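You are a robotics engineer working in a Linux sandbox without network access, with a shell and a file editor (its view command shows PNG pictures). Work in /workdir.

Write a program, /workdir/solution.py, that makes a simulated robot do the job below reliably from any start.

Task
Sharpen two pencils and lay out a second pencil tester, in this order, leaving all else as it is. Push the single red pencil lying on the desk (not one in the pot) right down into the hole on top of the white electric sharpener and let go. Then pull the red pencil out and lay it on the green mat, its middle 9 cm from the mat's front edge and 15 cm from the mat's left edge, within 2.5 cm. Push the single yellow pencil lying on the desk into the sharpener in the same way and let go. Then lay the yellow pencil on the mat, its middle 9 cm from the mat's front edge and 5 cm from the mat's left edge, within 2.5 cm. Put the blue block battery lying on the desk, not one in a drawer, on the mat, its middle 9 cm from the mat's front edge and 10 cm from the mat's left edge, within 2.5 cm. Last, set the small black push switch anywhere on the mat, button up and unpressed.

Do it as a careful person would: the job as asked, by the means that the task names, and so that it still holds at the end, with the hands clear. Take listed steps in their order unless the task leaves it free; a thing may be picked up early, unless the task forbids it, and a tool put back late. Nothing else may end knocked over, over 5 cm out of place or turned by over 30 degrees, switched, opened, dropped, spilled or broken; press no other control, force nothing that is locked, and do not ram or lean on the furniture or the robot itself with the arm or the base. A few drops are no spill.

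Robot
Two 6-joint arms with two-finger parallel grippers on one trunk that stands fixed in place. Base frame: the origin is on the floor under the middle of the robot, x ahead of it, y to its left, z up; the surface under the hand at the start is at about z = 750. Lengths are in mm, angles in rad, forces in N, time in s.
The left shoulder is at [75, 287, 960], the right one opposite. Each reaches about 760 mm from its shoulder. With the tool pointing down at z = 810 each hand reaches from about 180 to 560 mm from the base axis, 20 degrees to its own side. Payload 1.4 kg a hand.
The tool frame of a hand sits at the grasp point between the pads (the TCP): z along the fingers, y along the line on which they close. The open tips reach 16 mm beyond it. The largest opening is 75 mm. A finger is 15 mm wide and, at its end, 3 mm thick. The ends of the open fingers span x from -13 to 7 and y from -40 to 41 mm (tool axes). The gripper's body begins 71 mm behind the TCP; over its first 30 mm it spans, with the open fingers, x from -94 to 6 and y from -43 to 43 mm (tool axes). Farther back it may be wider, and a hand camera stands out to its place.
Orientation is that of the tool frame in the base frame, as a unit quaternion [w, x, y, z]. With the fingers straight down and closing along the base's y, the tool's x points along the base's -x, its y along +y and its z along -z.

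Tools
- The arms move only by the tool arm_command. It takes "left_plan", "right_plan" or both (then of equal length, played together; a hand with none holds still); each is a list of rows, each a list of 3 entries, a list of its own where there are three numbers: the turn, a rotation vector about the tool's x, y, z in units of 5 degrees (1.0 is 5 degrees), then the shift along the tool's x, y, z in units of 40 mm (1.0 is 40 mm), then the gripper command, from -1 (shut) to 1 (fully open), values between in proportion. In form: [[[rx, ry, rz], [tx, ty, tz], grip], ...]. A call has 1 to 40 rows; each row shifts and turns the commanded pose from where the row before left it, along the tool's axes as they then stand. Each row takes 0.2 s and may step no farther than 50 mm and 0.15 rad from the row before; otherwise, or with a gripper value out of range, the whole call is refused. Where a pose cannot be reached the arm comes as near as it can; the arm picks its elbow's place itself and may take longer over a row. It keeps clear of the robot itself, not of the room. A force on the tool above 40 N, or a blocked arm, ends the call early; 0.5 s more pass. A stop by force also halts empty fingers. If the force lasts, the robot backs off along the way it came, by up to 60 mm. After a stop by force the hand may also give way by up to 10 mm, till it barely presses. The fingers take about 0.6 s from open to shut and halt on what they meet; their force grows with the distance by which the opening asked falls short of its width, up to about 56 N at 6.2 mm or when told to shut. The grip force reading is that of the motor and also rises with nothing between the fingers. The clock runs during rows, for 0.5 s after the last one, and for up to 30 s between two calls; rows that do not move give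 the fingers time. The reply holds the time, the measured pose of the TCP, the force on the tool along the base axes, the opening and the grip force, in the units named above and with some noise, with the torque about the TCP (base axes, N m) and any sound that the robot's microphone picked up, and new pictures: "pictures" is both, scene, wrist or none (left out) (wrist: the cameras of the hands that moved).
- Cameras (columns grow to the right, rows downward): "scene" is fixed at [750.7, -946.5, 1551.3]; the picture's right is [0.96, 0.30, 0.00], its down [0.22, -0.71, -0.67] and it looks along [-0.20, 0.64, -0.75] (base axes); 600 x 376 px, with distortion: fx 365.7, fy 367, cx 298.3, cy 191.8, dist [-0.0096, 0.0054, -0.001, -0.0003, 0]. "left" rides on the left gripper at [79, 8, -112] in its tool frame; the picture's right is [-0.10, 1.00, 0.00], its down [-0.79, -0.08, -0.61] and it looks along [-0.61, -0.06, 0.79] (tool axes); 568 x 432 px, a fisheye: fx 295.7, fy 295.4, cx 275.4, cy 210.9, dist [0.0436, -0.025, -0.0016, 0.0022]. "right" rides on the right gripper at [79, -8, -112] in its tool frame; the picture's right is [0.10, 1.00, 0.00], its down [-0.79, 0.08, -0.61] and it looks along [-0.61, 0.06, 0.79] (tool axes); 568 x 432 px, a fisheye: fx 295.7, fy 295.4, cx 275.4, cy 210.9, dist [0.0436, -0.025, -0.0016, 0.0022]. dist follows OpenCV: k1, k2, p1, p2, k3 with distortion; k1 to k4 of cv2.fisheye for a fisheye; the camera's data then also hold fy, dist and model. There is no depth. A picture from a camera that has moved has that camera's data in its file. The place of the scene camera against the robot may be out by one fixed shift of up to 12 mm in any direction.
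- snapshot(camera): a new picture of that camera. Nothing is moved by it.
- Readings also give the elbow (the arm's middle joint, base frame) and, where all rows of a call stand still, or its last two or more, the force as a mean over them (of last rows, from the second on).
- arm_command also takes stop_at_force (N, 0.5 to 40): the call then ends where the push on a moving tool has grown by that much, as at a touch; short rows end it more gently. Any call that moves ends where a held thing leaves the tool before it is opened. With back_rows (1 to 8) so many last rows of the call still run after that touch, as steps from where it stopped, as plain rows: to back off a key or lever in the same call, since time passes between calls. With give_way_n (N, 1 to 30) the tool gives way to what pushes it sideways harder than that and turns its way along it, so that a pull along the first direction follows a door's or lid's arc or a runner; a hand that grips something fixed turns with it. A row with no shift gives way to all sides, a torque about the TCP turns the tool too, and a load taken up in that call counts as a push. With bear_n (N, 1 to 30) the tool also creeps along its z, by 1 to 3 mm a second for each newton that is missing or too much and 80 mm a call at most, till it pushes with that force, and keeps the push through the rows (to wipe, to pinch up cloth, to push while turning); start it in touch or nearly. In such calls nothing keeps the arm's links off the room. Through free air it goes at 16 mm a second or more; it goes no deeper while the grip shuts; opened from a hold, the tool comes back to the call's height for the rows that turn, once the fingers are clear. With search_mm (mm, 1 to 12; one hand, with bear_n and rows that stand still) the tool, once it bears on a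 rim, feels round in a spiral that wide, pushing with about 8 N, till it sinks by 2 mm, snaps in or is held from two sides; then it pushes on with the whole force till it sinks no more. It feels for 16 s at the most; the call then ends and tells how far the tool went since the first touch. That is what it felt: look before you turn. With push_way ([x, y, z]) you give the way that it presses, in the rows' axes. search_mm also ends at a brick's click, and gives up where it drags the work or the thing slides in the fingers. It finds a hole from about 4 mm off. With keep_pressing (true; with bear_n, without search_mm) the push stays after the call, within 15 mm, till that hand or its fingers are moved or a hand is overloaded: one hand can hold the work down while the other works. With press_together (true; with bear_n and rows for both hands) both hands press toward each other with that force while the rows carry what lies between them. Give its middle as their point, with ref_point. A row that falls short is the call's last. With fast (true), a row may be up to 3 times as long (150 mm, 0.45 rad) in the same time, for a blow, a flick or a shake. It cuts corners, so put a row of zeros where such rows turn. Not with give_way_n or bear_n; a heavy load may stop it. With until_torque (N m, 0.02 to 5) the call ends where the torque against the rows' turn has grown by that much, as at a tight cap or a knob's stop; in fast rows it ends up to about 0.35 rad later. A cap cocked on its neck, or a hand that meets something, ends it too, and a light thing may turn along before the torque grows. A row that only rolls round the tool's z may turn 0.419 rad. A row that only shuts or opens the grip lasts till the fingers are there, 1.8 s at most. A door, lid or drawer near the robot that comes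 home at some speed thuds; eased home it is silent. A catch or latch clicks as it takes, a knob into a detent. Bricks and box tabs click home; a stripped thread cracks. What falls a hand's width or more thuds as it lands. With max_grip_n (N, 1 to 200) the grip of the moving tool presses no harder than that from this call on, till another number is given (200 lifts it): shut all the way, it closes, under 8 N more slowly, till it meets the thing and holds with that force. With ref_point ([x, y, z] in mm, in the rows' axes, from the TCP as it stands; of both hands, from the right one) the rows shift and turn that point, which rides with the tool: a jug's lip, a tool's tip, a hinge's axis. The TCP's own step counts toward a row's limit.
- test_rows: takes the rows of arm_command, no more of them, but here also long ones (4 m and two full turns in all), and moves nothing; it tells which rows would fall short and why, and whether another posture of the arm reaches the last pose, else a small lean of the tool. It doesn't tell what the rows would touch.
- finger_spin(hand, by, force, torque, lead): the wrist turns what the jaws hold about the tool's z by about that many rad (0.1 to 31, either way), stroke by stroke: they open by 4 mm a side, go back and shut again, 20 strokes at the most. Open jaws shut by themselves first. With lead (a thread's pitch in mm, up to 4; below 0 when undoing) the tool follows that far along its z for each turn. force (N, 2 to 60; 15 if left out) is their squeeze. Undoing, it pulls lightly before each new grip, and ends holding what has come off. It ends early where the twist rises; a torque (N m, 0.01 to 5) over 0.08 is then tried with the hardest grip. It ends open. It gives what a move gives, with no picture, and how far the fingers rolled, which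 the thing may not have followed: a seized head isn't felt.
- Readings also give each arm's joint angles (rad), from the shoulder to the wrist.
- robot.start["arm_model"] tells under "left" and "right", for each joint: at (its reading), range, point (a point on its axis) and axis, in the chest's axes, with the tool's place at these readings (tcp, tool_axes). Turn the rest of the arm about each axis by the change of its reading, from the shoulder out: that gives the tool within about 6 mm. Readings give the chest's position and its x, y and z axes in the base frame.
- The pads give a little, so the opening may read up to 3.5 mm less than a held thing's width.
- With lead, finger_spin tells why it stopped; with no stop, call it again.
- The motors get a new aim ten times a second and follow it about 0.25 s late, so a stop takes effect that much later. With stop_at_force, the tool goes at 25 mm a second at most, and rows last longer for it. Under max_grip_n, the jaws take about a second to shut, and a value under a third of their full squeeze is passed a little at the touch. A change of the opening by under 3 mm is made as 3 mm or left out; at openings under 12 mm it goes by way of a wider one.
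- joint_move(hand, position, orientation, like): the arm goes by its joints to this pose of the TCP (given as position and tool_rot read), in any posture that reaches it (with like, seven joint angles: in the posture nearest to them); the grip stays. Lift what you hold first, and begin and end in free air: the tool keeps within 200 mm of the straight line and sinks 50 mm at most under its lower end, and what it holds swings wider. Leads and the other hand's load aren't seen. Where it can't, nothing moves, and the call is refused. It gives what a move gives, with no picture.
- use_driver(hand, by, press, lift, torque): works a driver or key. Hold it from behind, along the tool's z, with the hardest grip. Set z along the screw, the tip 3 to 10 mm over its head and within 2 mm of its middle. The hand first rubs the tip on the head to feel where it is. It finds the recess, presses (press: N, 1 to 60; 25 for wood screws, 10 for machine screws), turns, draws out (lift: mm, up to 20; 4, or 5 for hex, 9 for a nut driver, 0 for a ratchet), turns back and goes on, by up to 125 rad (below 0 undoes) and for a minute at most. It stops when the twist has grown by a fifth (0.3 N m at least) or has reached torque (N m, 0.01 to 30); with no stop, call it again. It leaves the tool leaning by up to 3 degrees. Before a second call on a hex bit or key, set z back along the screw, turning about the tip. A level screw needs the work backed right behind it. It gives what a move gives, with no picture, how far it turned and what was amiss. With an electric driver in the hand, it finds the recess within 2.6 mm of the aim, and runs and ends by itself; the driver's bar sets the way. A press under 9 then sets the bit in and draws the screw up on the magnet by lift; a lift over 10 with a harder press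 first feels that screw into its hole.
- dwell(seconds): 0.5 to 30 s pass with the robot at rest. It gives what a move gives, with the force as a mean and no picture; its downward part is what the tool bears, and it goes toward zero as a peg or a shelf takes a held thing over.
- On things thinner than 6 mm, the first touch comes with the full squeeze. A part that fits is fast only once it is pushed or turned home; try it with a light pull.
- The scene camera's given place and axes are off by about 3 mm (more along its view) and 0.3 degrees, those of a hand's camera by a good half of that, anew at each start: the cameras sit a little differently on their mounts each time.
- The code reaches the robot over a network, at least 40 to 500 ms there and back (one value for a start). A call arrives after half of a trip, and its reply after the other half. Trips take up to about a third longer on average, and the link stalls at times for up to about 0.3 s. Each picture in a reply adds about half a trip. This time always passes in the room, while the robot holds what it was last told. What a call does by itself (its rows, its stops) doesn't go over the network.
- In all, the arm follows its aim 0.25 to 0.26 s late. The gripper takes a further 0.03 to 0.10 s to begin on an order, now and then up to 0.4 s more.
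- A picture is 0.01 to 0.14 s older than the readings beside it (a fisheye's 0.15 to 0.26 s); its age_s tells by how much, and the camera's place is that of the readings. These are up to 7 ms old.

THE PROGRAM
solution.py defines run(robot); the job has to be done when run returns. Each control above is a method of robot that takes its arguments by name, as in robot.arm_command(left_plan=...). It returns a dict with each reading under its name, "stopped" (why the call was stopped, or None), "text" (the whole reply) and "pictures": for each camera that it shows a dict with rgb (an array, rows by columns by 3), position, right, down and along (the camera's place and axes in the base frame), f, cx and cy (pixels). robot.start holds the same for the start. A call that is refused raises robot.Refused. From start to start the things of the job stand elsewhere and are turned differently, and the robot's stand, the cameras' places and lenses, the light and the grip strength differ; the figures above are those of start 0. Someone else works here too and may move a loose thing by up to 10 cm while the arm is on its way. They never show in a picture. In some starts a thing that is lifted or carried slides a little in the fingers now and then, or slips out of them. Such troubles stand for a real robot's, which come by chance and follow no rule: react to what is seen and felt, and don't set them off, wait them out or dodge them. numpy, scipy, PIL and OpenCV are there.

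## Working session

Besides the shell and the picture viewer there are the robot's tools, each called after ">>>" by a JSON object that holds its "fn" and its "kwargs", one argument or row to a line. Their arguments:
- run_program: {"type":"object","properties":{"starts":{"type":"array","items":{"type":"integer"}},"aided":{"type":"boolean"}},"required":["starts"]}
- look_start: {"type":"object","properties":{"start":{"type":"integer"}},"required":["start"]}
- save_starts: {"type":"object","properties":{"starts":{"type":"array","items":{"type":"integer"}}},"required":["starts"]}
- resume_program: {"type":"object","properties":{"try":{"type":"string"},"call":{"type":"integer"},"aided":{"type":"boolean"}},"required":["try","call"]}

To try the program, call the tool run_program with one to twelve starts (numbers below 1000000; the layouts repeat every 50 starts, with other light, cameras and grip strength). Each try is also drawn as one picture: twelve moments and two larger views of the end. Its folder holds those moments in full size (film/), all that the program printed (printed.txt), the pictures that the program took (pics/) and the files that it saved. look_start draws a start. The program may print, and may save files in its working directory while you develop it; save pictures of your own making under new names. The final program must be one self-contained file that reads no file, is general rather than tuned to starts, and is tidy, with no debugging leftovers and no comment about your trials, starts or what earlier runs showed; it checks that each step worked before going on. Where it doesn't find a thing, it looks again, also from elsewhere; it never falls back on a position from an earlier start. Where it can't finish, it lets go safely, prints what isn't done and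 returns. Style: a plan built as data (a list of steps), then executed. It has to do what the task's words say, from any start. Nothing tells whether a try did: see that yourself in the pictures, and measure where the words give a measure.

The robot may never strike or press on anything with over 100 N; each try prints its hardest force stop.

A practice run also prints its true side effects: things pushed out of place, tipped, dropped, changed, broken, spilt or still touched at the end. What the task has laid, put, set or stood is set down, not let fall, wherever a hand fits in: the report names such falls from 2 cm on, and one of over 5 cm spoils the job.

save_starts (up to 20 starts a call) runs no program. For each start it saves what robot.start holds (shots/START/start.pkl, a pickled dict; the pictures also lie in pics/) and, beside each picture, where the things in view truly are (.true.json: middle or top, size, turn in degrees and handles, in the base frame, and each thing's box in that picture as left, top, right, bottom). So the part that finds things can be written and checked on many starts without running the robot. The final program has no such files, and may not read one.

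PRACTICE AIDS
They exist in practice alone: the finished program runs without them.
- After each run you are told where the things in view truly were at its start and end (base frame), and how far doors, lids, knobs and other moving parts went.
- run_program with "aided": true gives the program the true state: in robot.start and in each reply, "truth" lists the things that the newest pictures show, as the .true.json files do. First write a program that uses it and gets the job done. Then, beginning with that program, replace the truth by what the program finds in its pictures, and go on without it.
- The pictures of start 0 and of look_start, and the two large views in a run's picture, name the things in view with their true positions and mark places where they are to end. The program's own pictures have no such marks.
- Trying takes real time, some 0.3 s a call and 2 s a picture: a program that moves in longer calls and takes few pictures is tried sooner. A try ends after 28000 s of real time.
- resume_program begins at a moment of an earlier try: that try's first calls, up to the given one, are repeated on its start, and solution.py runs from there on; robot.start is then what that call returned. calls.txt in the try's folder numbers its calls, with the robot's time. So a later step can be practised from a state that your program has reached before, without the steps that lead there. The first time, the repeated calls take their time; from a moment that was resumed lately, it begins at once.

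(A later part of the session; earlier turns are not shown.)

```bash
cd /workdir && wc -l src/*.py && cat src/a_base.py src/b_view.py
```

```text
  101 src/a_base.py
  183 src/b_view.py
   31 src/c0_mat.py
  138 src/c1_find.py
  213 src/d_arm.py
  120 src/e_room.py
  131 src/f_grip.py
  563 src/g_job.py
 1480 total
import itertools
from typing import NamedTuple

import cv2
import numpy as np
from scipy import ndimage
from scipy.optimize import least_squares
from scipy.spatial.transform import Rotation

DESK_Z, MAT_Z = 750.0, 753.0
MAT_DEPTH, MAT_WIDTH, MAT_GRID, MAT_BORDER = 450.0, 600.0, 50.0, 10.0
HOLE_Z, HOLE_DEPTH = 847.0, 37.0
WOOD_TINT = np.array([0.18, 0.0, -0.32])
UP = np.array([0.0, 0.0, 1.0])


class Trouble(Exception):
    """A step did not work out."""


# ---------------------------------------------------------------- geometry

def unit(v):
    return v / (np.linalg.norm(v, axis=-1, keepdims=True) + 1e-12)


def turn(vector):
    return cv2.Rodrigues(np.asarray(vector, float))[0]


def turn_of(matrix):
    return Rotation.from_matrix(matrix).as_rotvec()


def level(angle):
    """The level unit vector with this bearing."""
    return np.array([np.cos(angle), np.sin(angle), 0.0])


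def bearing(v):
    return np.arctan2(v[1], v[0])


def wrap(angle):
    return (angle + np.pi) % (2 * np.pi) - np.pi


def pose(rotation, position):
    frame = np.eye(4)
    frame[:3, :3], frame[:3, 3] = rotation, position
    return frame


def apply(frame, points):
    return np.asarray(points, float) @ frame[:3, :3].T + frame[:3, 3]


def undo(frame, points):
    return (np.asarray(points, float) - frame[:3, 3]) @ frame[:3, :3]


def shifted(frame, by):
    return pose(frame[:3, :3], frame[:3, 3] + by)


def raised(frame, by):
    return shifted(frame, by * UP)


def turned(frame, vector):
    """A frame turned about its own axes."""
    return frame @ pose(turn(vector), 0)


def pose_with(rotation, tool_point, place):
    """The tool pose of this rotation that brings a point of the tool to a place."""
    return pose(rotation, place - rotation @ tool_point)


def frame_along(axis, toward, origin):
    """A frame with its x along an axis and its z as nearly as possible toward a direction."""
    x = unit(axis)
    z = unit(toward - (toward @ x) * x)
    return pose(np.c_[x, np.cross(z, x), z], origin)


def between(a, b, part):
    return pose(a[:3, :3] @ turn(part * turn_of(a[:3, :3].T @ b[:3, :3])),
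                a[:3, 3] + part * (b[:3, 3] - a[:3, 3]))


def difference(a, b):
    """Shift and turn from pose a to pose b, in base axes."""
    return b[:3, 3] - a[:3, 3], turn_of(b[:3, :3] @ a[:3, :3].T)


def box_distance(points, low, high):
    out = np.maximum(np.subtract(low, points), np.subtract(points, high))
    return np.linalg.norm(np.maximum(out, 0), axis=-1) + np.minimum(out.max(-1), 0)


# ---------------------------------------------------------------- pictures

def sample(image, pixels):
    return ndimage.map_coordinates(image, [pixels[..., 1], pixels[..., 0]], order=1, mode="nearest")


def hsv_of(rgb):
    """Hue in degrees, saturation and value from 0 to 1."""
    return cv2.split(cv2.cvtColor(rgb.astype(np.float32) / 255, cv2.COLOR_RGB2HSV))


class View:
    """A picture with its lens and the best known pose of its camera."""

    def __init__(self, picture):
        self.rgb = np.ascontiguousarray(picture["rgb"])
        self.fisheye = picture.get("model") == "fisheye"
        self.focal = np.array([picture["f"], picture.get("fy", picture["f"])])
        self.centre = np.array([picture["cx"], picture["cy"]])
        self.dist = np.array(picture.get("dist", np.zeros(5)), float)
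        u, _, vt = np.linalg.svd(np.array([picture["right"], picture["down"], picture["along"]]).T)
        self.pose = pose(u @ vt, picture["position"])
        hue, sat, val = hsv_of(self.rgb)
        wood = self.rgb[(hue > 12) & (hue < 55) & (sat > 0.15) & (val > 0.25)]
        self.cast = np.log(np.median(wood, axis=0) + 8) - WOOD_TINT if len(wood) > 2000 else np.full(3, 4.7)

    def _stretch(self, square):
        """The lens's radial factor at a squared angle (fisheye) or squared tangent."""
        terms = self.dist[::-1] if self.fisheye else self.dist[[4, 1, 0]]
        return np.polyval([*terms, 1.0], square)

    def own_rays(self, pixels):
        flat = (np.asarray(pixels, float) - self.centre) / self.focal
        seen = np.linalg.norm(flat, axis=-1, keepdims=True) + 1e-9
        true = seen
        for _ in range(5):
            true = seen / self._stretch(true ** 2)
        angle = true if self.fisheye else np.arctan(true)
        return np.concatenate([flat / seen * np.sin(angle), np.cos(angle)], axis=-1)

    def rays(self, pixels):
        return self.own_rays(pixels) @ self.pose[:3, :3].T

    def on_level(self, pixels, z):
        rays = self.rays(pixels)
        return self.pose[:3, 3] + rays * (self.pose[2, 3] - z) / np.maximum(-rays[..., 2:], 0.02)

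    def project(self, points):
        own = undo(self.pose, points)
        side = np.linalg.norm(own[..., :2], axis=-1, keepdims=True) + 1e-9
        angle = np.minimum(np.arctan2(side, own[..., 2:]), 1.4 if self.fisheye else 1.1)
        true = angle if self.fisheye else np.tan(angle)
        return own[..., :2] / side * true * self._stretch(true ** 2) * self.focal + self.centre

    def colours(self, points):
        """The picture's colours at a grid of points, black outside it."""
        pixels = self.project(points).astype(np.float32)
        return cv2.remap(self.rgb, pixels, None, cv2.INTER_LINEAR).astype(np.float32)

    def log_colours(self, points):
        """The same as logarithms, balanced so that the desk's wood has its usual tint."""
        return np.log(self.colours(points) + 8) - self.cast


# ---------------------------------------------------------------- the mat

def mat_marks(view):
    """Pixels and normals of the mat's outline against the wood, and of its yellow grid lines."""
    hue, sat, val = hsv_of(cv2.GaussianBlur(view.rgb, (0, 0), 0.8))
    green = ((hue > 95) & (hue < 185) & (sat > 0.45) & (val > 0.14)).astype(np.uint8)
    green = cv2.morphologyEx(green, cv2.MORPH_CLOSE, np.ones((3, 3), np.uint8))
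    green = cv2.morphologyEx(green, cv2.MORPH_OPEN, np.ones((5, 5), np.uint8))
    outlines = [c[:, 0] for c in cv2.findContours(green, cv2.RETR_EXTERNAL, cv2.CHAIN_APPROX_NONE)[0]
                if cv2.contourArea(c) > 300]
    if not outlines:
        return None
    r, g, b = cv2.split(view.rgb.astype(np.float32))

    edge = np.vstack(outlines)[::2].astype(float)
    slope = np.gradient(cv2.GaussianBlur(green.astype(np.float32), (0, 0), 2.5))
    outward = -unit(np.stack([sample(slope[1], edge), sample(slope[0], edge)], axis=1))
    wood = ((hue > 12) & (hue < 55) & (sat > 0.15) & (val > 0.17)).astype(np.float32)
    keep = np.all([sample(wood, edge + k * outward) > 0.9 for k in (4, 6, 8)], axis=0)
    keep &= np.all((edge > 4) & (edge < np.array(green.shape[::-1]) - 5), axis=1)
    edge, outward = edge[keep], outward[keep]
    across = edge[:, None] + outward[:, None] * np.arange(-4, 4.1, 0.5)[:, None]
    profile = sample(cv2.GaussianBlur(g - r, (0, 0), 0.6), across)
    inside = (profile - profile[:, -1:]) / (profile[:, :3].mean(1, keepdims=True) - profile[:, -1:] + 1e-6)
    edge += outward * (np.clip(inside, 0, 1).sum(1, keepdims=True) / 2 - 4.25)

    yellow = (r - b) / (cv2.GaussianBlur(g, (0, 0), 3) + 10)
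    dx, dy, xx, yy, xy = (ndimage.gaussian_filter(yellow, 1.3, order=order)
                          for order in ((0, 1), (1, 0), (0, 2), (2, 0), (1, 1)))
    ridge = np.hypot((xx - yy) / 2, xy) - (xx + yy) / 2
    angle = np.arctan2(*(cv2.GaussianBlur(m * ridge, (0, 0), 2.5) for m in (-2 * xy, yy - xx))) / 2
    offset = (dx * np.cos(angle) + dy * np.sin(angle)) / (ridge + 1e-9)
    inner = cv2.erode(green, np.ones((9, 9), np.uint8)) > 0
    rows, cols = np.nonzero(inner & (abs(offset) < 0.55) & (ridge > 0.008))
    best = np.argsort(-ridge[rows, cols])[:3000]
    rows, cols = rows[best], cols[best]
    normal = np.stack([np.cos(angle[rows, cols]), np.sin(angle[rows, cols])], axis=1)
    return edge, outward, np.stack([cols, rows], axis=1) + normal * offset[rows, cols, None], normal


class LineMarks:
    """Bits of straight lines on the mat, as rays and planes of sight in the camera's axes."""

    def __init__(self, view, pixels, normals):
        self.rays = view.own_rays(pixels)
        self.planes = unit(np.cross(self.rays, view.own_rays(pixels + normals @ [[0, 1], [-1, 0]])))
        self.focal, self.index = view.focal[0], np.arange(len(pixels))
        self.axis = self.line = self.used = None

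    def match(self, camera, nearest_line, reach, skew):
        """Pair each mark with the nearest line of the mat, for a camera pose in the mat's frame."""
        planes, rays = self.planes @ camera[:3, :3].T, self.rays @ camera[:3, :3].T
        self.axis = (abs(planes[:, 0]) < abs(planes[:, 1])).astype(int)
        at = camera[self.axis, 3] + rays[self.index, self.axis] * camera[2, 3] / np.maximum(-rays[:, 2], 0.05)
        self.line = nearest_line(at, self.axis)
        self.used = (abs(at - self.line) < reach) & (abs(planes[self.index, 1 - self.axis]) < skew)

    def skews(self, camera):
        return (self.planes @ camera[:3, :3].T)[self.index, 1 - self.axis][self.used]

    def gaps(self, camera):
        rays, away = self.rays @ camera[:3, :3].T, self.line - camera[self.axis, 3]
        gap = (rays[self.index, self.axis] * camera[2, 3] + rays[:, 2] * away) / np.hypot(camera[2, 3], away)
        return self.focal * gap[self.used]

    def support(self, camera, pixels):
        """How many marks fit lines of the one and of the other direction."""
        return np.bincount(self.axis[self.used][abs(self.gaps(camera)) < pixels], minlength=2)


def nearest_edge(at, axis):
    span = np.array([MAT_DEPTH, -MAT_WIDTH])[axis]
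    return np.where(at / span > 0.5, span, 0.0)


def nearest_grid_line(at, axis):
    first = np.array([MAT_BORDER, -MAT_BORDER])[axis]
    return first + MAT_GRID * np.round((at - first) / MAT_GRID)


def damped(residuals, scale):
    return 0.5 * np.sign(residuals) * np.sqrt(np.log1p((residuals / scale) ** 2))


def fit_to_mat(view, mat, rough):
    """The camera's pose as the mat's outline and grid give it, or None where too little of them shows.

    The mat's frame has its origin at the front left corner, x toward the back and y to the left.
    A rough first guess needs two edges in view, since the grid alone repeats.
    """
    marks = mat_marks(view)
    if marks is None or len(marks[2]) < 200:
        return None
    edges, grid = LineMarks(view, *marks[:2]), LineMarks(view, *marks[2:])
    guess, spread = np.linalg.inv(mat) @ view.pose, np.repeat([14, 0.07] if rough else [4, 0.02], 3)

    def camera(x):
        return pose(turn(x[3:]) @ guess[:3, :3], guess[:3, 3] + x[:3])

    def misfit(x, scale, by_direction):
        at = camera(x)
        lines = damped(grid.skews(at), 0.05) if by_direction else damped(grid.gaps(at), scale)
        return np.r_[damped(edges.gaps(at), scale), lines, x / spread]

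    x = np.zeros(6)
    stages = [(8, True, 70), (3, True, 20), (3, False, 20), (1.5, False, 20), (0.7, False, 10)]
    for scale, by_direction, reach in stages if rough else stages[1:]:
        edges.match(camera(x), nearest_edge, reach, 0.25)
        grid.match(camera(x), nearest_grid_line, MAT_GRID, 0.25 if by_direction else 0.12)
        fit = least_squares(misfit, x, x_scale=spread, max_nfev=15, args=(scale, by_direction))
        x = fit.x
    doubt = np.sqrt(np.diag(np.linalg.inv(fit.jac.T @ fit.jac)))
    lines = grid.support(camera(x), 1.0)
    sound = lines.min() > 60 and lines.sum() > 0.55 * grid.used.sum() and np.all(abs(x) < 3.5 * spread)
    if not sound or (rough and edges.support(camera(x), 1.5).min() < 12):
        return None
    return mat @ camera(x), doubt
```

```bash
cd /workdir && cat src/c0_mat.py src/c1_find.py
```

```text
def ground_grid(frame, xs, ys):
    """Points of a frame's own plane; rows run along its x, columns along its y."""
    x, y = np.meshgrid(xs, ys, indexing="ij")
    return apply(frame, np.stack([x, y, np.zeros_like(x)], axis=-1))


def find_mat(view):
    """The mat's frame: the rectangle that covers the most green and the least wood, or None."""
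    cell = 4.0
    span = np.arange(-700, 701, cell)
    hue, sat, val = hsv_of(view.colours(ground_grid(pose(np.eye(3), [550, 0, MAT_Z]), span, span)))
    green = (hue > 95) & (hue < 185) & (sat > 0.4) & (val > 0.14)
    wood = (hue > 12) & (hue < 55) & (sat > 0.15) & (val > 0.17)
    votes = (green - 1.0 * wood - 0.02).astype(np.float32)
    size, middle = (round(MAT_WIDTH / cell), round(MAT_DEPTH / cell)), (len(span) - 1) / 2

    def best_at(angle):
        twist = cv2.getRotationMatrix2D((middle, middle), -np.degrees(angle), 1)
        score = cv2.blur(cv2.warpAffine(votes, twist, votes.shape), size, borderType=cv2.BORDER_CONSTANT)
        row, col = np.unravel_index(score.argmax(), score.shape)
        return score[row, col], angle, np.array([span[row], span[col], 0]) - [cell / 2, cell / 2, 0]

    angle = max((best_at(a) for a in np.radians(np.arange(-90, 90, 3))), key=lambda b: b[0])[1]
    score, angle, at = max((best_at(angle + a) for a in np.radians(np.arange(-3, 3, 0.25))), key=lambda b: b[0])
    if score < 0.4:
        return None
    centre = turn(UP * angle) @ at + [550, 0, MAT_Z]
    angle += np.pi * (level(angle) @ centre < 0)
    return pose_with(turn(UP * angle), np.array([MAT_DEPTH / 2, -MAT_WIDTH / 2, 0]), centre)


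# ---------------------------------------------------------------- finding things

def ramp(values, low, high):
    return np.clip((values - low) / (high - low), 0, 1).astype(np.float32)


def shades(view, points, cell):
    """How much each point of a grid looks like a paint, like bare desk or mat, and so on, from 0 to 1."""
    logs = view.log_colours(points)
    r, g, b = logs.transpose(2, 0, 1)
    light = logs.max(axis=2)
    around = cv2.medianBlur(np.uint8(np.clip(50 * light + 180, 0, 255)), 2 * int(30 / cell) + 1) / 50 - 3.6
    dark, grey = ramp(around - light, 0.2, 0.55), ramp(np.hypot(r - g, g - b), 0.28, 0.16)
    cool = grey * ramp(r - b, 0.2, 0.08)
    wood = ramp(np.hypot(r - g - WOOD_TINT[0], g - b + WOOD_TINT[2]), 0.34, 0.22) * (1 - cool)
    green = ramp(g - r, 0.3, 0.5) * ramp(b - g, 0.1, 0.0)
    shown = ramp(light, -0.9, -0.6) * (1 - grey * ramp(light, 0.3, 0.1))
    red = ramp(r - 2 * g + b, 0.1, 0.35) * ramp(r - g, 0.2, 0.35) * ramp(g - b, -0.3, -0.15)
    glare = 0.35 * np.clip(light - around, 0, 0.5)
    yellow = ramp(np.minimum(r, g) - b + glare, 0.47, 0.62) * ramp(r - g, 0.55, 0.4) * ramp(r - g, -0.1, 0.0)
    return {"red": red, "not red": (1 - red) * shown, "yellow": yellow, "not yellow": (1 - yellow) * shown,
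            "blue": ramp(b - np.maximum(r, g), 0.12, 0.3), "dark": dark, "white": grey * ramp(light, -0.4, -0.1),
            "bright": cool * ramp(light - around, -0.3, 0.0), "bare": np.maximum(wood, green) * (1 - dark)}


def block(length, width, hollow=(-1, -1)):
    """A rectangle round the origin, less a smaller one, as a test on points."""
    return lambda x, y: ((abs(x) <= length / 2) & (abs(y) <= width / 2)
                         & ((abs(x) > hollow[0] / 2) | (abs(y) > hollow[1] / 2)))


def ring(inner, outer):
    return lambda x, y: (np.hypot(x, y) >= inner) & (np.hypot(x, y) <= outer)


class Thing:
    """A thing's size and its look: shades, where they are to be at a level over its foot, and their weights."""

    def __init__(self, name, size, level, look, enough, pencil=False):
        self.name, self.level, self.look, self.enough, self.pencil = name, level, look, enough, pencil
        self.length, self.width, self.height = size
        self.tip = np.array([self.length / 2, 0, 0])

    def blunt_half(self):
        """The same pencil, known only by the part that stands out of the sharpener."""
        look = [(shade, lambda x, y, region=region: region(x, y) & (x < 20), weight)
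                for shade, region, weight in self.look]
        return Thing(self.name, (self.length, self.width, self.height), self.level, look, self.enough, True)


def pencil(paint, length):
    bar, halo = block(length - CONE, 6), block(length - CONE + 16, 20, (length - CONE, 11))
    look = [(paint, bar, 1), (paint, halo, -1), ("not " + paint, bar, -0.5)]
    return Thing(paint + " pencil", (length, 7, 7), 3.5, look, 0.4, pencil=True)


CONE = 15.0
FACE, BODY, TABS = block(45, 25), block(17, 11), block(30, 4.5, (21, 9))
ROUND_FACE, ROUND_BODY = block(62, 40, (50, 30)), block(44, 30, (35, 20))
RED, YELLOW = pencil("red", 138), pencil("yellow", 150)
BATTERY = Thing("block battery", (49, 26, 17), 17, [
    ("blue", FACE, 1.3), ("bright", FACE, 0.6), ("bare", FACE, -0.7),
    ("blue", ROUND_FACE, -2), ("bright", ROUND_FACE, -0.6)], 0.66)
SWITCH = Thing("push switch", (31, 13, 6), 3, [
    ("dark", BODY, 0.25), ("bare", BODY, -0.5), ("bright", TABS, 0.35), ("bare", TABS, -0.2),
    ("bare", ROUND_BODY, 0.45), ("bright", ROUND_BODY, -0.5)], 0.73)
HOLE = Thing("sharpener's hole", (40, 40, 0), HOLE_Z - DESK_Z, [
    ("dark", ring(0, 9.5), 0.4), ("white", ring(0, 9.5), -0.6), ("white", ring(10.5, 16), 0.4),
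    ("white", ring(16, 28), 0.3), ("dark", ring(10.5, 16), -0.6)], 0.65)


def match(view, thing, plane, reach, cell, angles):
    """The score and frame of the best fit of a thing's look on a plane, within reach of its origin."""
    inner, edge = int(reach / cell), int((thing.length / 2 + 9) / cell)
    span = cell * np.arange(-inner - edge, inner + edge + 1)
    layers = shades(view, ground_grid(plane, span, span), cell)
    layers = {name: cv2.GaussianBlur(layers[name], (0, 0), 1 / cell) for name, _, _ in thing.look}
    x, y = cell * np.mgrid[-edge:edge + 1, -edge:edge + 1]
    best = -np.inf, None
    for angle in angles:
        own = x * np.cos(angle) + y * np.sin(angle), y * np.cos(angle) - x * np.sin(angle)
        score = 0
        for name, region, weight in thing.look:
            inside = np.float32(region(*own))
            score += weight / inside.sum() * cv2.matchTemplate(layers[name], inside, cv2.TM_CCORR)
        row, col = np.unravel_index(score.argmax(), score.shape)
        if score[row, col] > best[0]:
            best = score[row, col], plane @ pose(turn(UP * angle), [span[row + edge], span[col + edge], 0])
    return best


def locate(view, thing, plane, reach, spread=np.pi / 2):
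    """Search coarsely, then finely; gives the score and the frame of the thing's look."""
    step, turns = 8 / thing.length, thing is not HOLE
    count = turns * round(spread / step)
    score, frame = match(view, thing, plane, reach, 2.0, step * np.arange(-count, count + 1))
    if score > thing.enough / 3:
        if np.abs(undo(plane, frame[:3, 3])).max() > reach - 3:
            frame = match(view, thing, frame, 0.7 * thing.length, 2.0, step * np.arange(-turns, turns + 1))[1]
        score, frame = match(view, thing, frame, 5, 0.5, 0.15 * step * np.arange(-5 * turns, 5 * turns + 1))
    return score, frame


def cone_evidence(view, thing, frame):
    """Above zero where the bare cone lies at the paint's +x end, below zero where it lies at the other."""
    contrast = []
    for way in (1, -1):
        along = way * ((thing.length - CONE) / 2 + np.arange(2, 9, 0.5))
        logs = view.log_colours(ground_grid(frame, along, np.arange(-9, 9.1, 0.5))).mean(axis=0)
        middle, sides = logs[15:22].mean(axis=0), np.array([logs[:7].mean(axis=0), logs[-7:].mean(axis=0)])
        contrast.append(np.clip((middle - sides)[:, [0, 2]].mean(axis=1).min(), 0, 0.3))
    return contrast[0] - contrast[1]


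def triangulate(views, thing, expected, sides=2):
    """The frame of a pencil in the air as pictures from so many sides give it, or None."""
    painted = np.outer([-thing.length / 2, thing.length / 2 - CONE], [1, 0, 0])
    for reach, spread in ((36, 0.5), (10, 0.12)):
        ends, axis = apply(expected, painted), expected[:3, 0]
        middle, normals = ends.mean(axis=0), []
        rows = [np.r_[-axis, axis, thing.length - CONE], *(0.02 * np.c_[np.eye(6), ends.ravel()])]
        for view in views:
            eye = view.pose[:3, 3]
            score, seen = locate(view, thing, frame_along(axis, eye - middle, middle), reach, spread)
            print("      sight", round(score, 2), undo(frame_along(axis, eye - middle, middle), seen[:3, 3]).round(1))  # DEV
            if score > 0.25:
                ray = unit(seen[:3, 3] - eye)
                normal = unit(np.cross(ray, seen[:3, 0]))
                along = 0.15 * np.cross(normal, ray)
                rows += [score * np.r_[normal, 0, 0, 0, normal @ eye], score * np.r_[0, 0, 0, normal, normal @ eye],
                         score * np.r_[along, along, 2 * along @ eye]]
                normals.append(normal)
        if len(normals) < sides or np.linalg.svd(normals)[1][sides - 1] < 0.25:
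            return None
        rows = np.array(rows)
        blunt, sharp = np.linalg.lstsq(rows[:, :6], rows[:, 6], rcond=None)[0].reshape(2, 3)
        expected = frame_along(sharp - blunt, expected[:3, 2], (blunt + sharp + CONE * unit(sharp - blunt)) / 2)
    return expected
```

```bash
cd /workdir && cat src/d_arm.py src/e_room.py
```

```text
# ---------------------------------------------------------------- the arms

FINGERTIP = np.array([0.0, 0.0, 16.0])
FULL_OPENING = 75.0
DOWN = turn([0, np.pi, 0])
FRICTION_LAG = np.radians([0.22, 0.45, 0.35, 0.3, 0.3, 0.15])

# How far the real arm may differ from its readings: joint zeros, base shift and turn,
# tool shift and turn, link lengths, and the sag of the three pitch joints.
ERROR_SPREAD = np.r_[[0.06] * 6, [14.0, 14.0, 7.0], [0.015] * 3, [1.2] * 3, [0.004] * 3, [1.5] * 3, [0.01] * 3]


class Arm:
    """One arm: its kinematics, what pictures have taught about its errors, and its moves."""

    def __init__(self, robot, side, readings):
        self.robot, self.side, self.readings = robot, side, readings
        model, real = robot.start["arm_model"][side], [0, 1, 3, 4, 5, 6]
        chest = np.array(robot.start["chest position"])
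        points, q = np.array(model["point"])[real] + chest, np.array(model["at"])[real]
        self.range, self.sign = np.array(model["range"])[real], model["axis"][0][2]
        self.base = np.r_[points[0, :2], points[1, 2]]
        heading = turn(UP * self.sign * q[0])
        flat = (points - self.base) @ heading
        hand = np.array([np.sin(q[1:4].sum()), 0, np.cos(q[1:4].sum())])
        upper, fore = flat[2] - flat[1], flat[3] - flat[2]
        self.shoulder, self.bend = flat[1, 0], q[1] + q[2] - np.arctan2(fore[0], fore[2])
        self.links = np.array([np.linalg.norm(upper), np.linalg.norm(fore), (flat[4] - flat[3]) @ hand])
        wrist = self.base + heading @ (flat[3] + self.links[2] * hand)
        self.tool = np.array(model["tool_axes"]) @ (model["tcp"] + chest - wrist)

        self.home = self.inverse(pose(DOWN, [250, np.sign(self.base[1]) * 340, 1010]))
        self.mount = np.linalg.inv(self.read_pose()) @ View(robot.start["pictures"][side]).pose
        self.errors, self.sightings = np.zeros(len(ERROR_SPREAD)), []
        self.aim, self.opening, self.load = self.joints(), self.width(), ()

    # -- readings

    def read_pose(self):
        w, x, y, z = self.readings[self.side + "_tool_rot"]
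        return pose(Rotation.from_quat([x, y, z, w]).as_matrix(), self.readings[self.side + "_position"])

    def joints(self):
        q = self.inverse(self.read_pose())
        read = np.array(self.readings[self.side + "_joint angles"])[[0, 1, 3, 4, 5, 6]]
        return read if q is None or abs(q - read).max() > 0.01 else q

    def width(self):
        return self.readings[self.side + "_gripper_width"]

    # -- kinematics

    def chain(self, q, stretch=0.0):
        """Shoulder, elbow, wrist pitch and wrist centre, and the tool's pose."""
        pitch = np.array([q[1], q[1] + q[2] - self.bend, q[1] + q[2] + q[3]])
        out = level(self.sign * q[0])
        links = (self.links + stretch)[:, None] * (np.outer(np.sin(pitch), out) + np.outer(np.cos(pitch), UP))
        points = self.base + np.cumsum([self.shoulder * out, *links], axis=0)
        rotation = (turn(UP * self.sign * q[0]) @ turn([0, pitch[2], 0])
                    @ turn([self.sign * (q[4] - np.pi / 2), 0, 0]) @ turn(UP * self.sign * q[5]))
        return points, pose(rotation, points[3] + rotation @ self.tool)

    def inverse(self, tool):
        wrist = apply(tool, -self.tool) - self.base
        heading = bearing(wrist)
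        m = turn(-UP * heading) @ tool[:3, :3]
        pitch = np.arctan2(m[0, 2], m[2, 2])
        upper, fore, hand = self.links
        out = np.hypot(*wrist[:2]) - self.shoulder - hand * np.sin(pitch)
        up = wrist[2] - hand * np.cos(pitch)
        cosine = (out ** 2 + up ** 2 - upper ** 2 - fore ** 2) / (2 * upper * fore)
        if abs(cosine) > 1:
            return None
        elbow = np.arccos(cosine)
        lift = np.arctan2(out, up) - np.arctan2(fore * np.sin(elbow), upper + fore * cosine)
        return np.array([self.sign * heading, lift, elbow + self.bend, wrap(pitch - lift - elbow - self.bend),
                         np.pi / 2 - self.sign * np.arcsin(np.clip(m[1, 2], -1, 1)),
                         self.sign * np.arctan2(m[1, 0], m[1, 1])])

    def slack(self, q):
        """The angle left to the nearest joint limit or to a straight elbow."""
        if q is None:
            return -1.0
        return min((q - self.range[:, 0]).min(), (self.range[:, 1] - q).min(), q[2] - self.bend - 0.25)

    def true_pose(self, q=None, errors=None):
        q, e = self.joints() if q is None else q, self.errors if errors is None else errors
        reach = np.sin([q[1], q[1] + q[2] - self.bend, q[1] + q[2] + q[3]])
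        load = np.array([[0.5, 0.35, 0.15], [0, 0.7, 0.3], [0, 0, 1]]) @ reach
        tool = self.chain(q + e[:6] + np.r_[0, e[21:] * load, 0, 0], e[18:21])[1]
        base = pose_with(turn(e[9:12]), self.base, self.base + e[6:9])
        return base @ tool @ pose(turn(e[15:18]), e[12:15])

    def rough_joints(self, tool):
        q = self.inverse(shifted(tool, -self.errors[6:9]))
        return None if q is None else q - self.errors[:6]

    def joints_for(self, tool):
        """The joint readings at which the tool truly has this pose, or None."""
        q = self.rough_joints(tool)
        q = self.joints() if q is None else q
        for _ in range(5):
            shift, twist = difference(self.true_pose(q), tool)
            if np.linalg.norm(shift) + 300 * np.linalg.norm(twist) < 0.15:
                break
            nominal = self.chain(q)[1]
            q = self.inverse(pose(turn(twist) @ nominal[:3, :3], nominal[:3, 3] + shift))
            if q is None:
                return None
        return q

    def learn(self, camera, doubt):
        """Fit the arm's errors to all camera poses that the mat has given."""
        now = self.joints()
        self.sightings = [old for old in self.sightings if abs(old[0] - now).max() > 0.12][-20:]
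        self.sightings.append((now, camera, np.hypot(doubt, np.repeat([0.7, 0.002], 3))))

        def misfit(errors):
            gaps = [np.concatenate(difference(self.true_pose(q, errors) @ self.mount, seen)) / sigma
                    for q, seen, sigma in self.sightings]
            return np.r_[np.ravel(gaps), errors / ERROR_SPREAD]

        self.errors = least_squares(misfit, self.errors, x_scale=ERROR_SPREAD, loss="soft_l1", f_scale=2.0,
                                    max_nfev=8).x

    # -- moves

    def play(self, aims, step=30.0, rest=1):
        """Send the aim through these joint vectors."""
        poses = [self.chain(self.aim)[1]]
        for a, b in zip([self.aim, *aims], aims):
            for count in range(1, 200):
                part = [self.chain(q)[1] for q in np.linspace(a, b, count + 1)]
                gaps = [difference(*pair) for pair in zip(part, part[1:])]
                if all(np.linalg.norm(s) <= step and np.linalg.norm(t) <= 0.12 for s, t in gaps):
                    break
            poses += part[1:]
        poses += poses[-1:] * rest
        grip = float(np.clip(2 * self.opening / FULL_OPENING - 1, -1, 1))
        rows = [[(turn_of(a[:3, :3].T @ b[:3, :3]) / np.radians(5)).tolist(),
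                 (undo(a, b[:3, 3]) / 40).tolist(), grip] for a, b in zip(poses, poses[1:])]
        for first in range(0, len(rows), 40):
            reply = self.robot.arm_command(**{self.side + "_plan": rows[first:first + 40]})
            self.readings.update(reply)
            [print("      heard", l) for l in reply["text"].split("\n") if not l.startswith(("left_", "right_", "chest", "time", "truth")) and "allow a turn" not in l]  # DEV
            if reply["stopped"] or "out of reach" in reply["text"]:
                self.retake_aim()
                raise Trouble(f"the {self.side} arm was stopped: {reply['stopped'] or 'out of reach'}")
        self.aim = np.array(aims[-1]) if aims else self.aim

    def retake_aim(self):
        """After a stop the commanded pose is unknown: set it to the pose that the arm is in."""
        self.aim = self.joints()
        try:
            self.readings.update(self.robot.joint_move(
                hand=self.side, position=list(self.readings[self.side + "_position"]),
                orientation=list(self.readings[self.side + "_tool_rot"]),
                like=list(self.readings[self.side + "_joint angles"])))
            print("retaken", np.degrees(self.joints() - self.aim).round(2))  # DEV
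        except self.robot.Refused as refusal:
            print("The aim was not set anew:", refusal)

    def set_opening(self, opening):
        self.opening = opening
        self.play([], rest=2)

    def relax(self):
        """Stop pressing on whatever the tool touches."""
        self.play([self.joints()], rest=0)

    def follow(self, path, step=30.0):
        """Move the joints along a path, leading each by what its friction holds back."""
        now = self.joints()
        lead, aims = self.aim - now, []
        for a, b in zip([now, *path], path):
            way = np.sign(b - a)
            ahead = way * np.clip(way * lead, FRICTION_LAG, 4 * FRICTION_LAG)
            lead = np.where(abs(b - a) > 0.0012, ahead, 0.8 * lead)
            aims.append(np.clip(b + lead, self.range[:, 0] + 0.01, self.range[:, 1] - 0.01))
        self.play(aims, step)

    def glide(self, goal, step=20.0):
        """Move the tool in a straight line."""
        start = self.true_pose()
        shift, twist = difference(start, goal)
        count = int(max(np.linalg.norm(shift) / step, np.linalg.norm(twist) / 0.1)) + 1
        path = [self.joints_for(between(start, goal, (k + 1) / count)) for k in range(count)]
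        if any(self.slack(q) < 0 for q in path):
            raise Trouble("a pose is out of reach")
        self.follow(path, step + 10)

    def settle(self, goal, point=FINGERTIP, within=(1.0, 1.0, 1.5), tries=6):
        """Correct the pose until a point of the tool is as near to its place as asked, axis by axis."""
        for _ in range(tries):
            now = self.true_pose()
            miss = apply(goal, point) - apply(now, point)
            if np.all(abs(miss) < within) and np.linalg.norm(difference(now, goal)[1]) < 0.02:
                return
            self.glide(goal)

    def press_down(self, goal, overshoots=(3, 6, 9)):
        """Go gently down to a pose and on until the tool sinks no more; gives its height over the pose."""
        height = np.inf
        for beyond in overshoots:
            self.glide(raised(goal, -beyond), step=5)
            before, height = height, self.true_pose()[2, 3] - goal[2, 3]
            print("      press", beyond, difference(goal, self.true_pose())[0].round(1), self.readings[self.side + "_wrist_force"])  # DEV
            if before - height < 1.2:
                break
        self.relax()
        return height


# ---------------------------------------------------------------- room to move

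# Balls (x, y, z, radius) that cover a finger, y counted from its pad, and the rest of the hand.
FINGER_BALLS = np.array([[2, 0, 9, 8], [-5, -4, -9, 17], [-15, -6, -33, 29], [-3, 16, -55, 16],
                         [-46, 2, -56, 26], [-87, 15, -62, 15]], float)
HAND_BALLS = np.array([[-71, 22, -84, 26], [-71, -22, -84, 26], [-18, 20, -86, 24], [-18, -20, -86, 24],
                       [-44, 0, -125, 42], [40, 0, -114, 15], [84, 0, -121, 24]], float)
BEAM = ([-80, -425, 790], [162, 425, 860])
MAST_PLACE, MAST_RADIUS = np.array([-45.0, 0.0]), 45.0
# In the mat's frame: the back of the desk with cabinet and lamp, and the glassware on the left.
KEEP_OUT = [([235, -2000, -100], [2000, 2000, 2000]), ([-120, 465, -100], [2000, 2000, 200])]
SAFE_SLACK = 0.1


def arm_balls(arm, q, opening, load, errors):
    """Balls over the hand, its load and the wrist, and balls over the two long links."""
    shoulder, elbow, pitch, wrist = arm.chain(q + errors[:6])[0] + errors[6:9]
    tool = arm.true_pose(q, errors)
    fingers = (FINGER_BALLS + [0, opening / 2, 0, 0])[:, None] * [[1, 1, 1, 1], [1, -1, 1, 1]]
    hand = np.vstack([*fingers, HAND_BALLS, *load])
    outward = unit(np.cross(wrist - pitch, level(arm.sign * q[0] + np.pi / 2)))
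    joints = [[*wrist, 45], [*(wrist + 55 * outward), 40], [*pitch, 48]]
    links = [[*(a + part * (b - a)), 48] for a, b in ((shoulder, elbow), (elbow, pitch))
             for part in (0, 0.25, 0.5, 0.75)]
    return np.vstack([np.c_[apply(tool, hand[:, :3]), hand[:, 3]], joints]), np.array(links)


def ball_gap(a, b):
    return (np.linalg.norm(a[:, None, :3] - b[None, :, :3], axis=2) - a[:, None, 3] - b[None, :, 3]).min()


def sight_gap(eye, target, balls):
    """How far the balls stay from a line of sight."""
    return ball_gap(np.c_[np.linspace(eye, target + 30 * unit(eye - target), 14), np.zeros(14)], balls)


class Room:
    """What an arm has to keep clear of, and ways round it."""

    def __init__(self, mat, arms):
        self.mat, self.arms, self.places = mat, arms, {}
        self.hole = self.standing = None
        self.troubled = []
        self.dice = np.random.default_rng(0)

    def other(self, arm):
        return next(a for a in self.arms if a is not arm)

    def ground(self, point):
        """The height of the mat or desk under a point."""
        x, y, _ = undo(self.mat, point)
        return MAT_Z if 0 < x < MAT_DEPTH and -MAT_WIDTH < y < 0 else DESK_Z

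    def balls_of(self, arm):
        """Balls over an arm and what it holds, and over a pencil that stands in the sharpener."""
        balls = [*arm_balls(arm, arm.joints(), arm.opening, arm.load, arm.errors)]
        if self.standing:
            balls.append(np.c_[self.hole + np.outer(np.arange(10, 120, 20), UP), np.zeros(6)])
        return np.vstack(balls)

    def clearances(self, arm, q, opening, load=(), others=None, floor=None):
        """The gaps between the arm and each other thing; with no floor, fingers may come down to the desk."""
        hand, links = arm_balls(arm, q, opening, load, arm.errors)
        at, radius = hand[:, :3], hand[:, 3]
        gaps = [box_distance(undo(self.mat, at), *box) for box in KEEP_OUT]
        # The robot guards its body by its readings, so the hand has to clear it by those as well.
        for own in (at - arm.errors[6:9], arm_balls(arm, q, opening, load, 0 * arm.errors)[0][:, :3]):
            gaps += [box_distance(own, *BEAM), np.linalg.norm(own[:, :2] - MAST_PLACE, axis=1) - MAST_RADIUS]
        if self.hole is None:
            gaps.append(at[:, 2] - HOLE_Z)
        else:
            out = np.linalg.norm(at[:, :2] - self.hole[:2], axis=1)
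            gaps += [box_distance(np.c_[out, at[:, 2]], [-99, 0], [58, HOLE_Z - 40]),
                     box_distance(np.c_[out, at[:, 2]], [-99, 0], [20, HOLE_Z - 16]) - 16]
        low = at[:, 2] - radius - floor if floor else (at[:, 2] - radius - MAT_Z - 20)[6:]
        apart = np.inf if others is None else ball_gap(np.vstack([hand, links]), others) - 15
        return np.r_[(gaps - radius).min(axis=1), ball_gap(hand[:-3], links[:4]), apart, low.min()]

    def way(self, arm, goal):
        """Joint vectors that lead to the goal through free air, or None."""
        others, start = self.balls_of(self.other(arm)), arm.joints()

        def gaps(q):
            return self.clearances(arm, q, arm.opening, arm.load, others, MAT_Z + 35)

        def free(a, b):
            steps = np.linspace(a, b, int(abs(b - a).max() / 0.08) + 3)[1:]
            return all(np.all(gaps(q) > needed) for q in self.dice.permutation(steps))

        needed = np.minimum(np.minimum(gaps(start), gaps(goal)) - 1.5, 12)
        if gaps(goal)[:-1].min() < 0:
            return None
        if free(start, goal):
            return [goal]
        for spread in np.linspace(0.1, 0.8, 250):
            via = (start + goal) / 2 + spread * self.dice.normal(size=6)
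            if arm.slack(via) > SAFE_SLACK and gaps(via).min() > 15 and free(start, via) and free(via, goal):
                return [via, goal]
        return None

    def viewpoints(self, arm, target, distance, elevation):
        """Bearings and postures from which the hand's camera sees the target above its fingers, the best first."""
        found, now, others = [], arm.joints(), self.balls_of(self.other(arm))
        for side, up, far, roll in itertools.product(
                np.radians(np.arange(0, 360, 15)), np.radians(elevation + np.array([-12, 0, 15])),
                distance * np.array([1, 1.25, 1.55, 1.9]), np.radians(np.arange(0, 360, 45))):
            back = np.cos(up) * level(side) + np.sin(up) * UP
            under = unit(np.cross(back, np.cross(level(side), UP)))
            rotation = np.c_[under, np.cross(-back, under), -back] @ turn(UP * roll) @ turn([0, 0.3, 0])
            eye = target + far * back
            q = arm.rough_joints(pose_with(rotation, arm.mount[:3, 3], eye))
            if arm.slack(q) > 2 * SAFE_SLACK:
                cost = 2 * far / distance + abs(up - np.radians(elevation)) + 0.15 * abs(q - now).max()
                found.append((cost + 0.5 * max(0, 0.5 - arm.slack(q)), side, eye, q))
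        for _, side, eye, q in sorted(found, key=lambda entry: entry[0]):
            if (sight_gap(eye, target, others) > 8
                    and self.clearances(arm, q, FULL_OPENING, (), others, MAT_Z + 50).min() > 15):
                yield side, q
```

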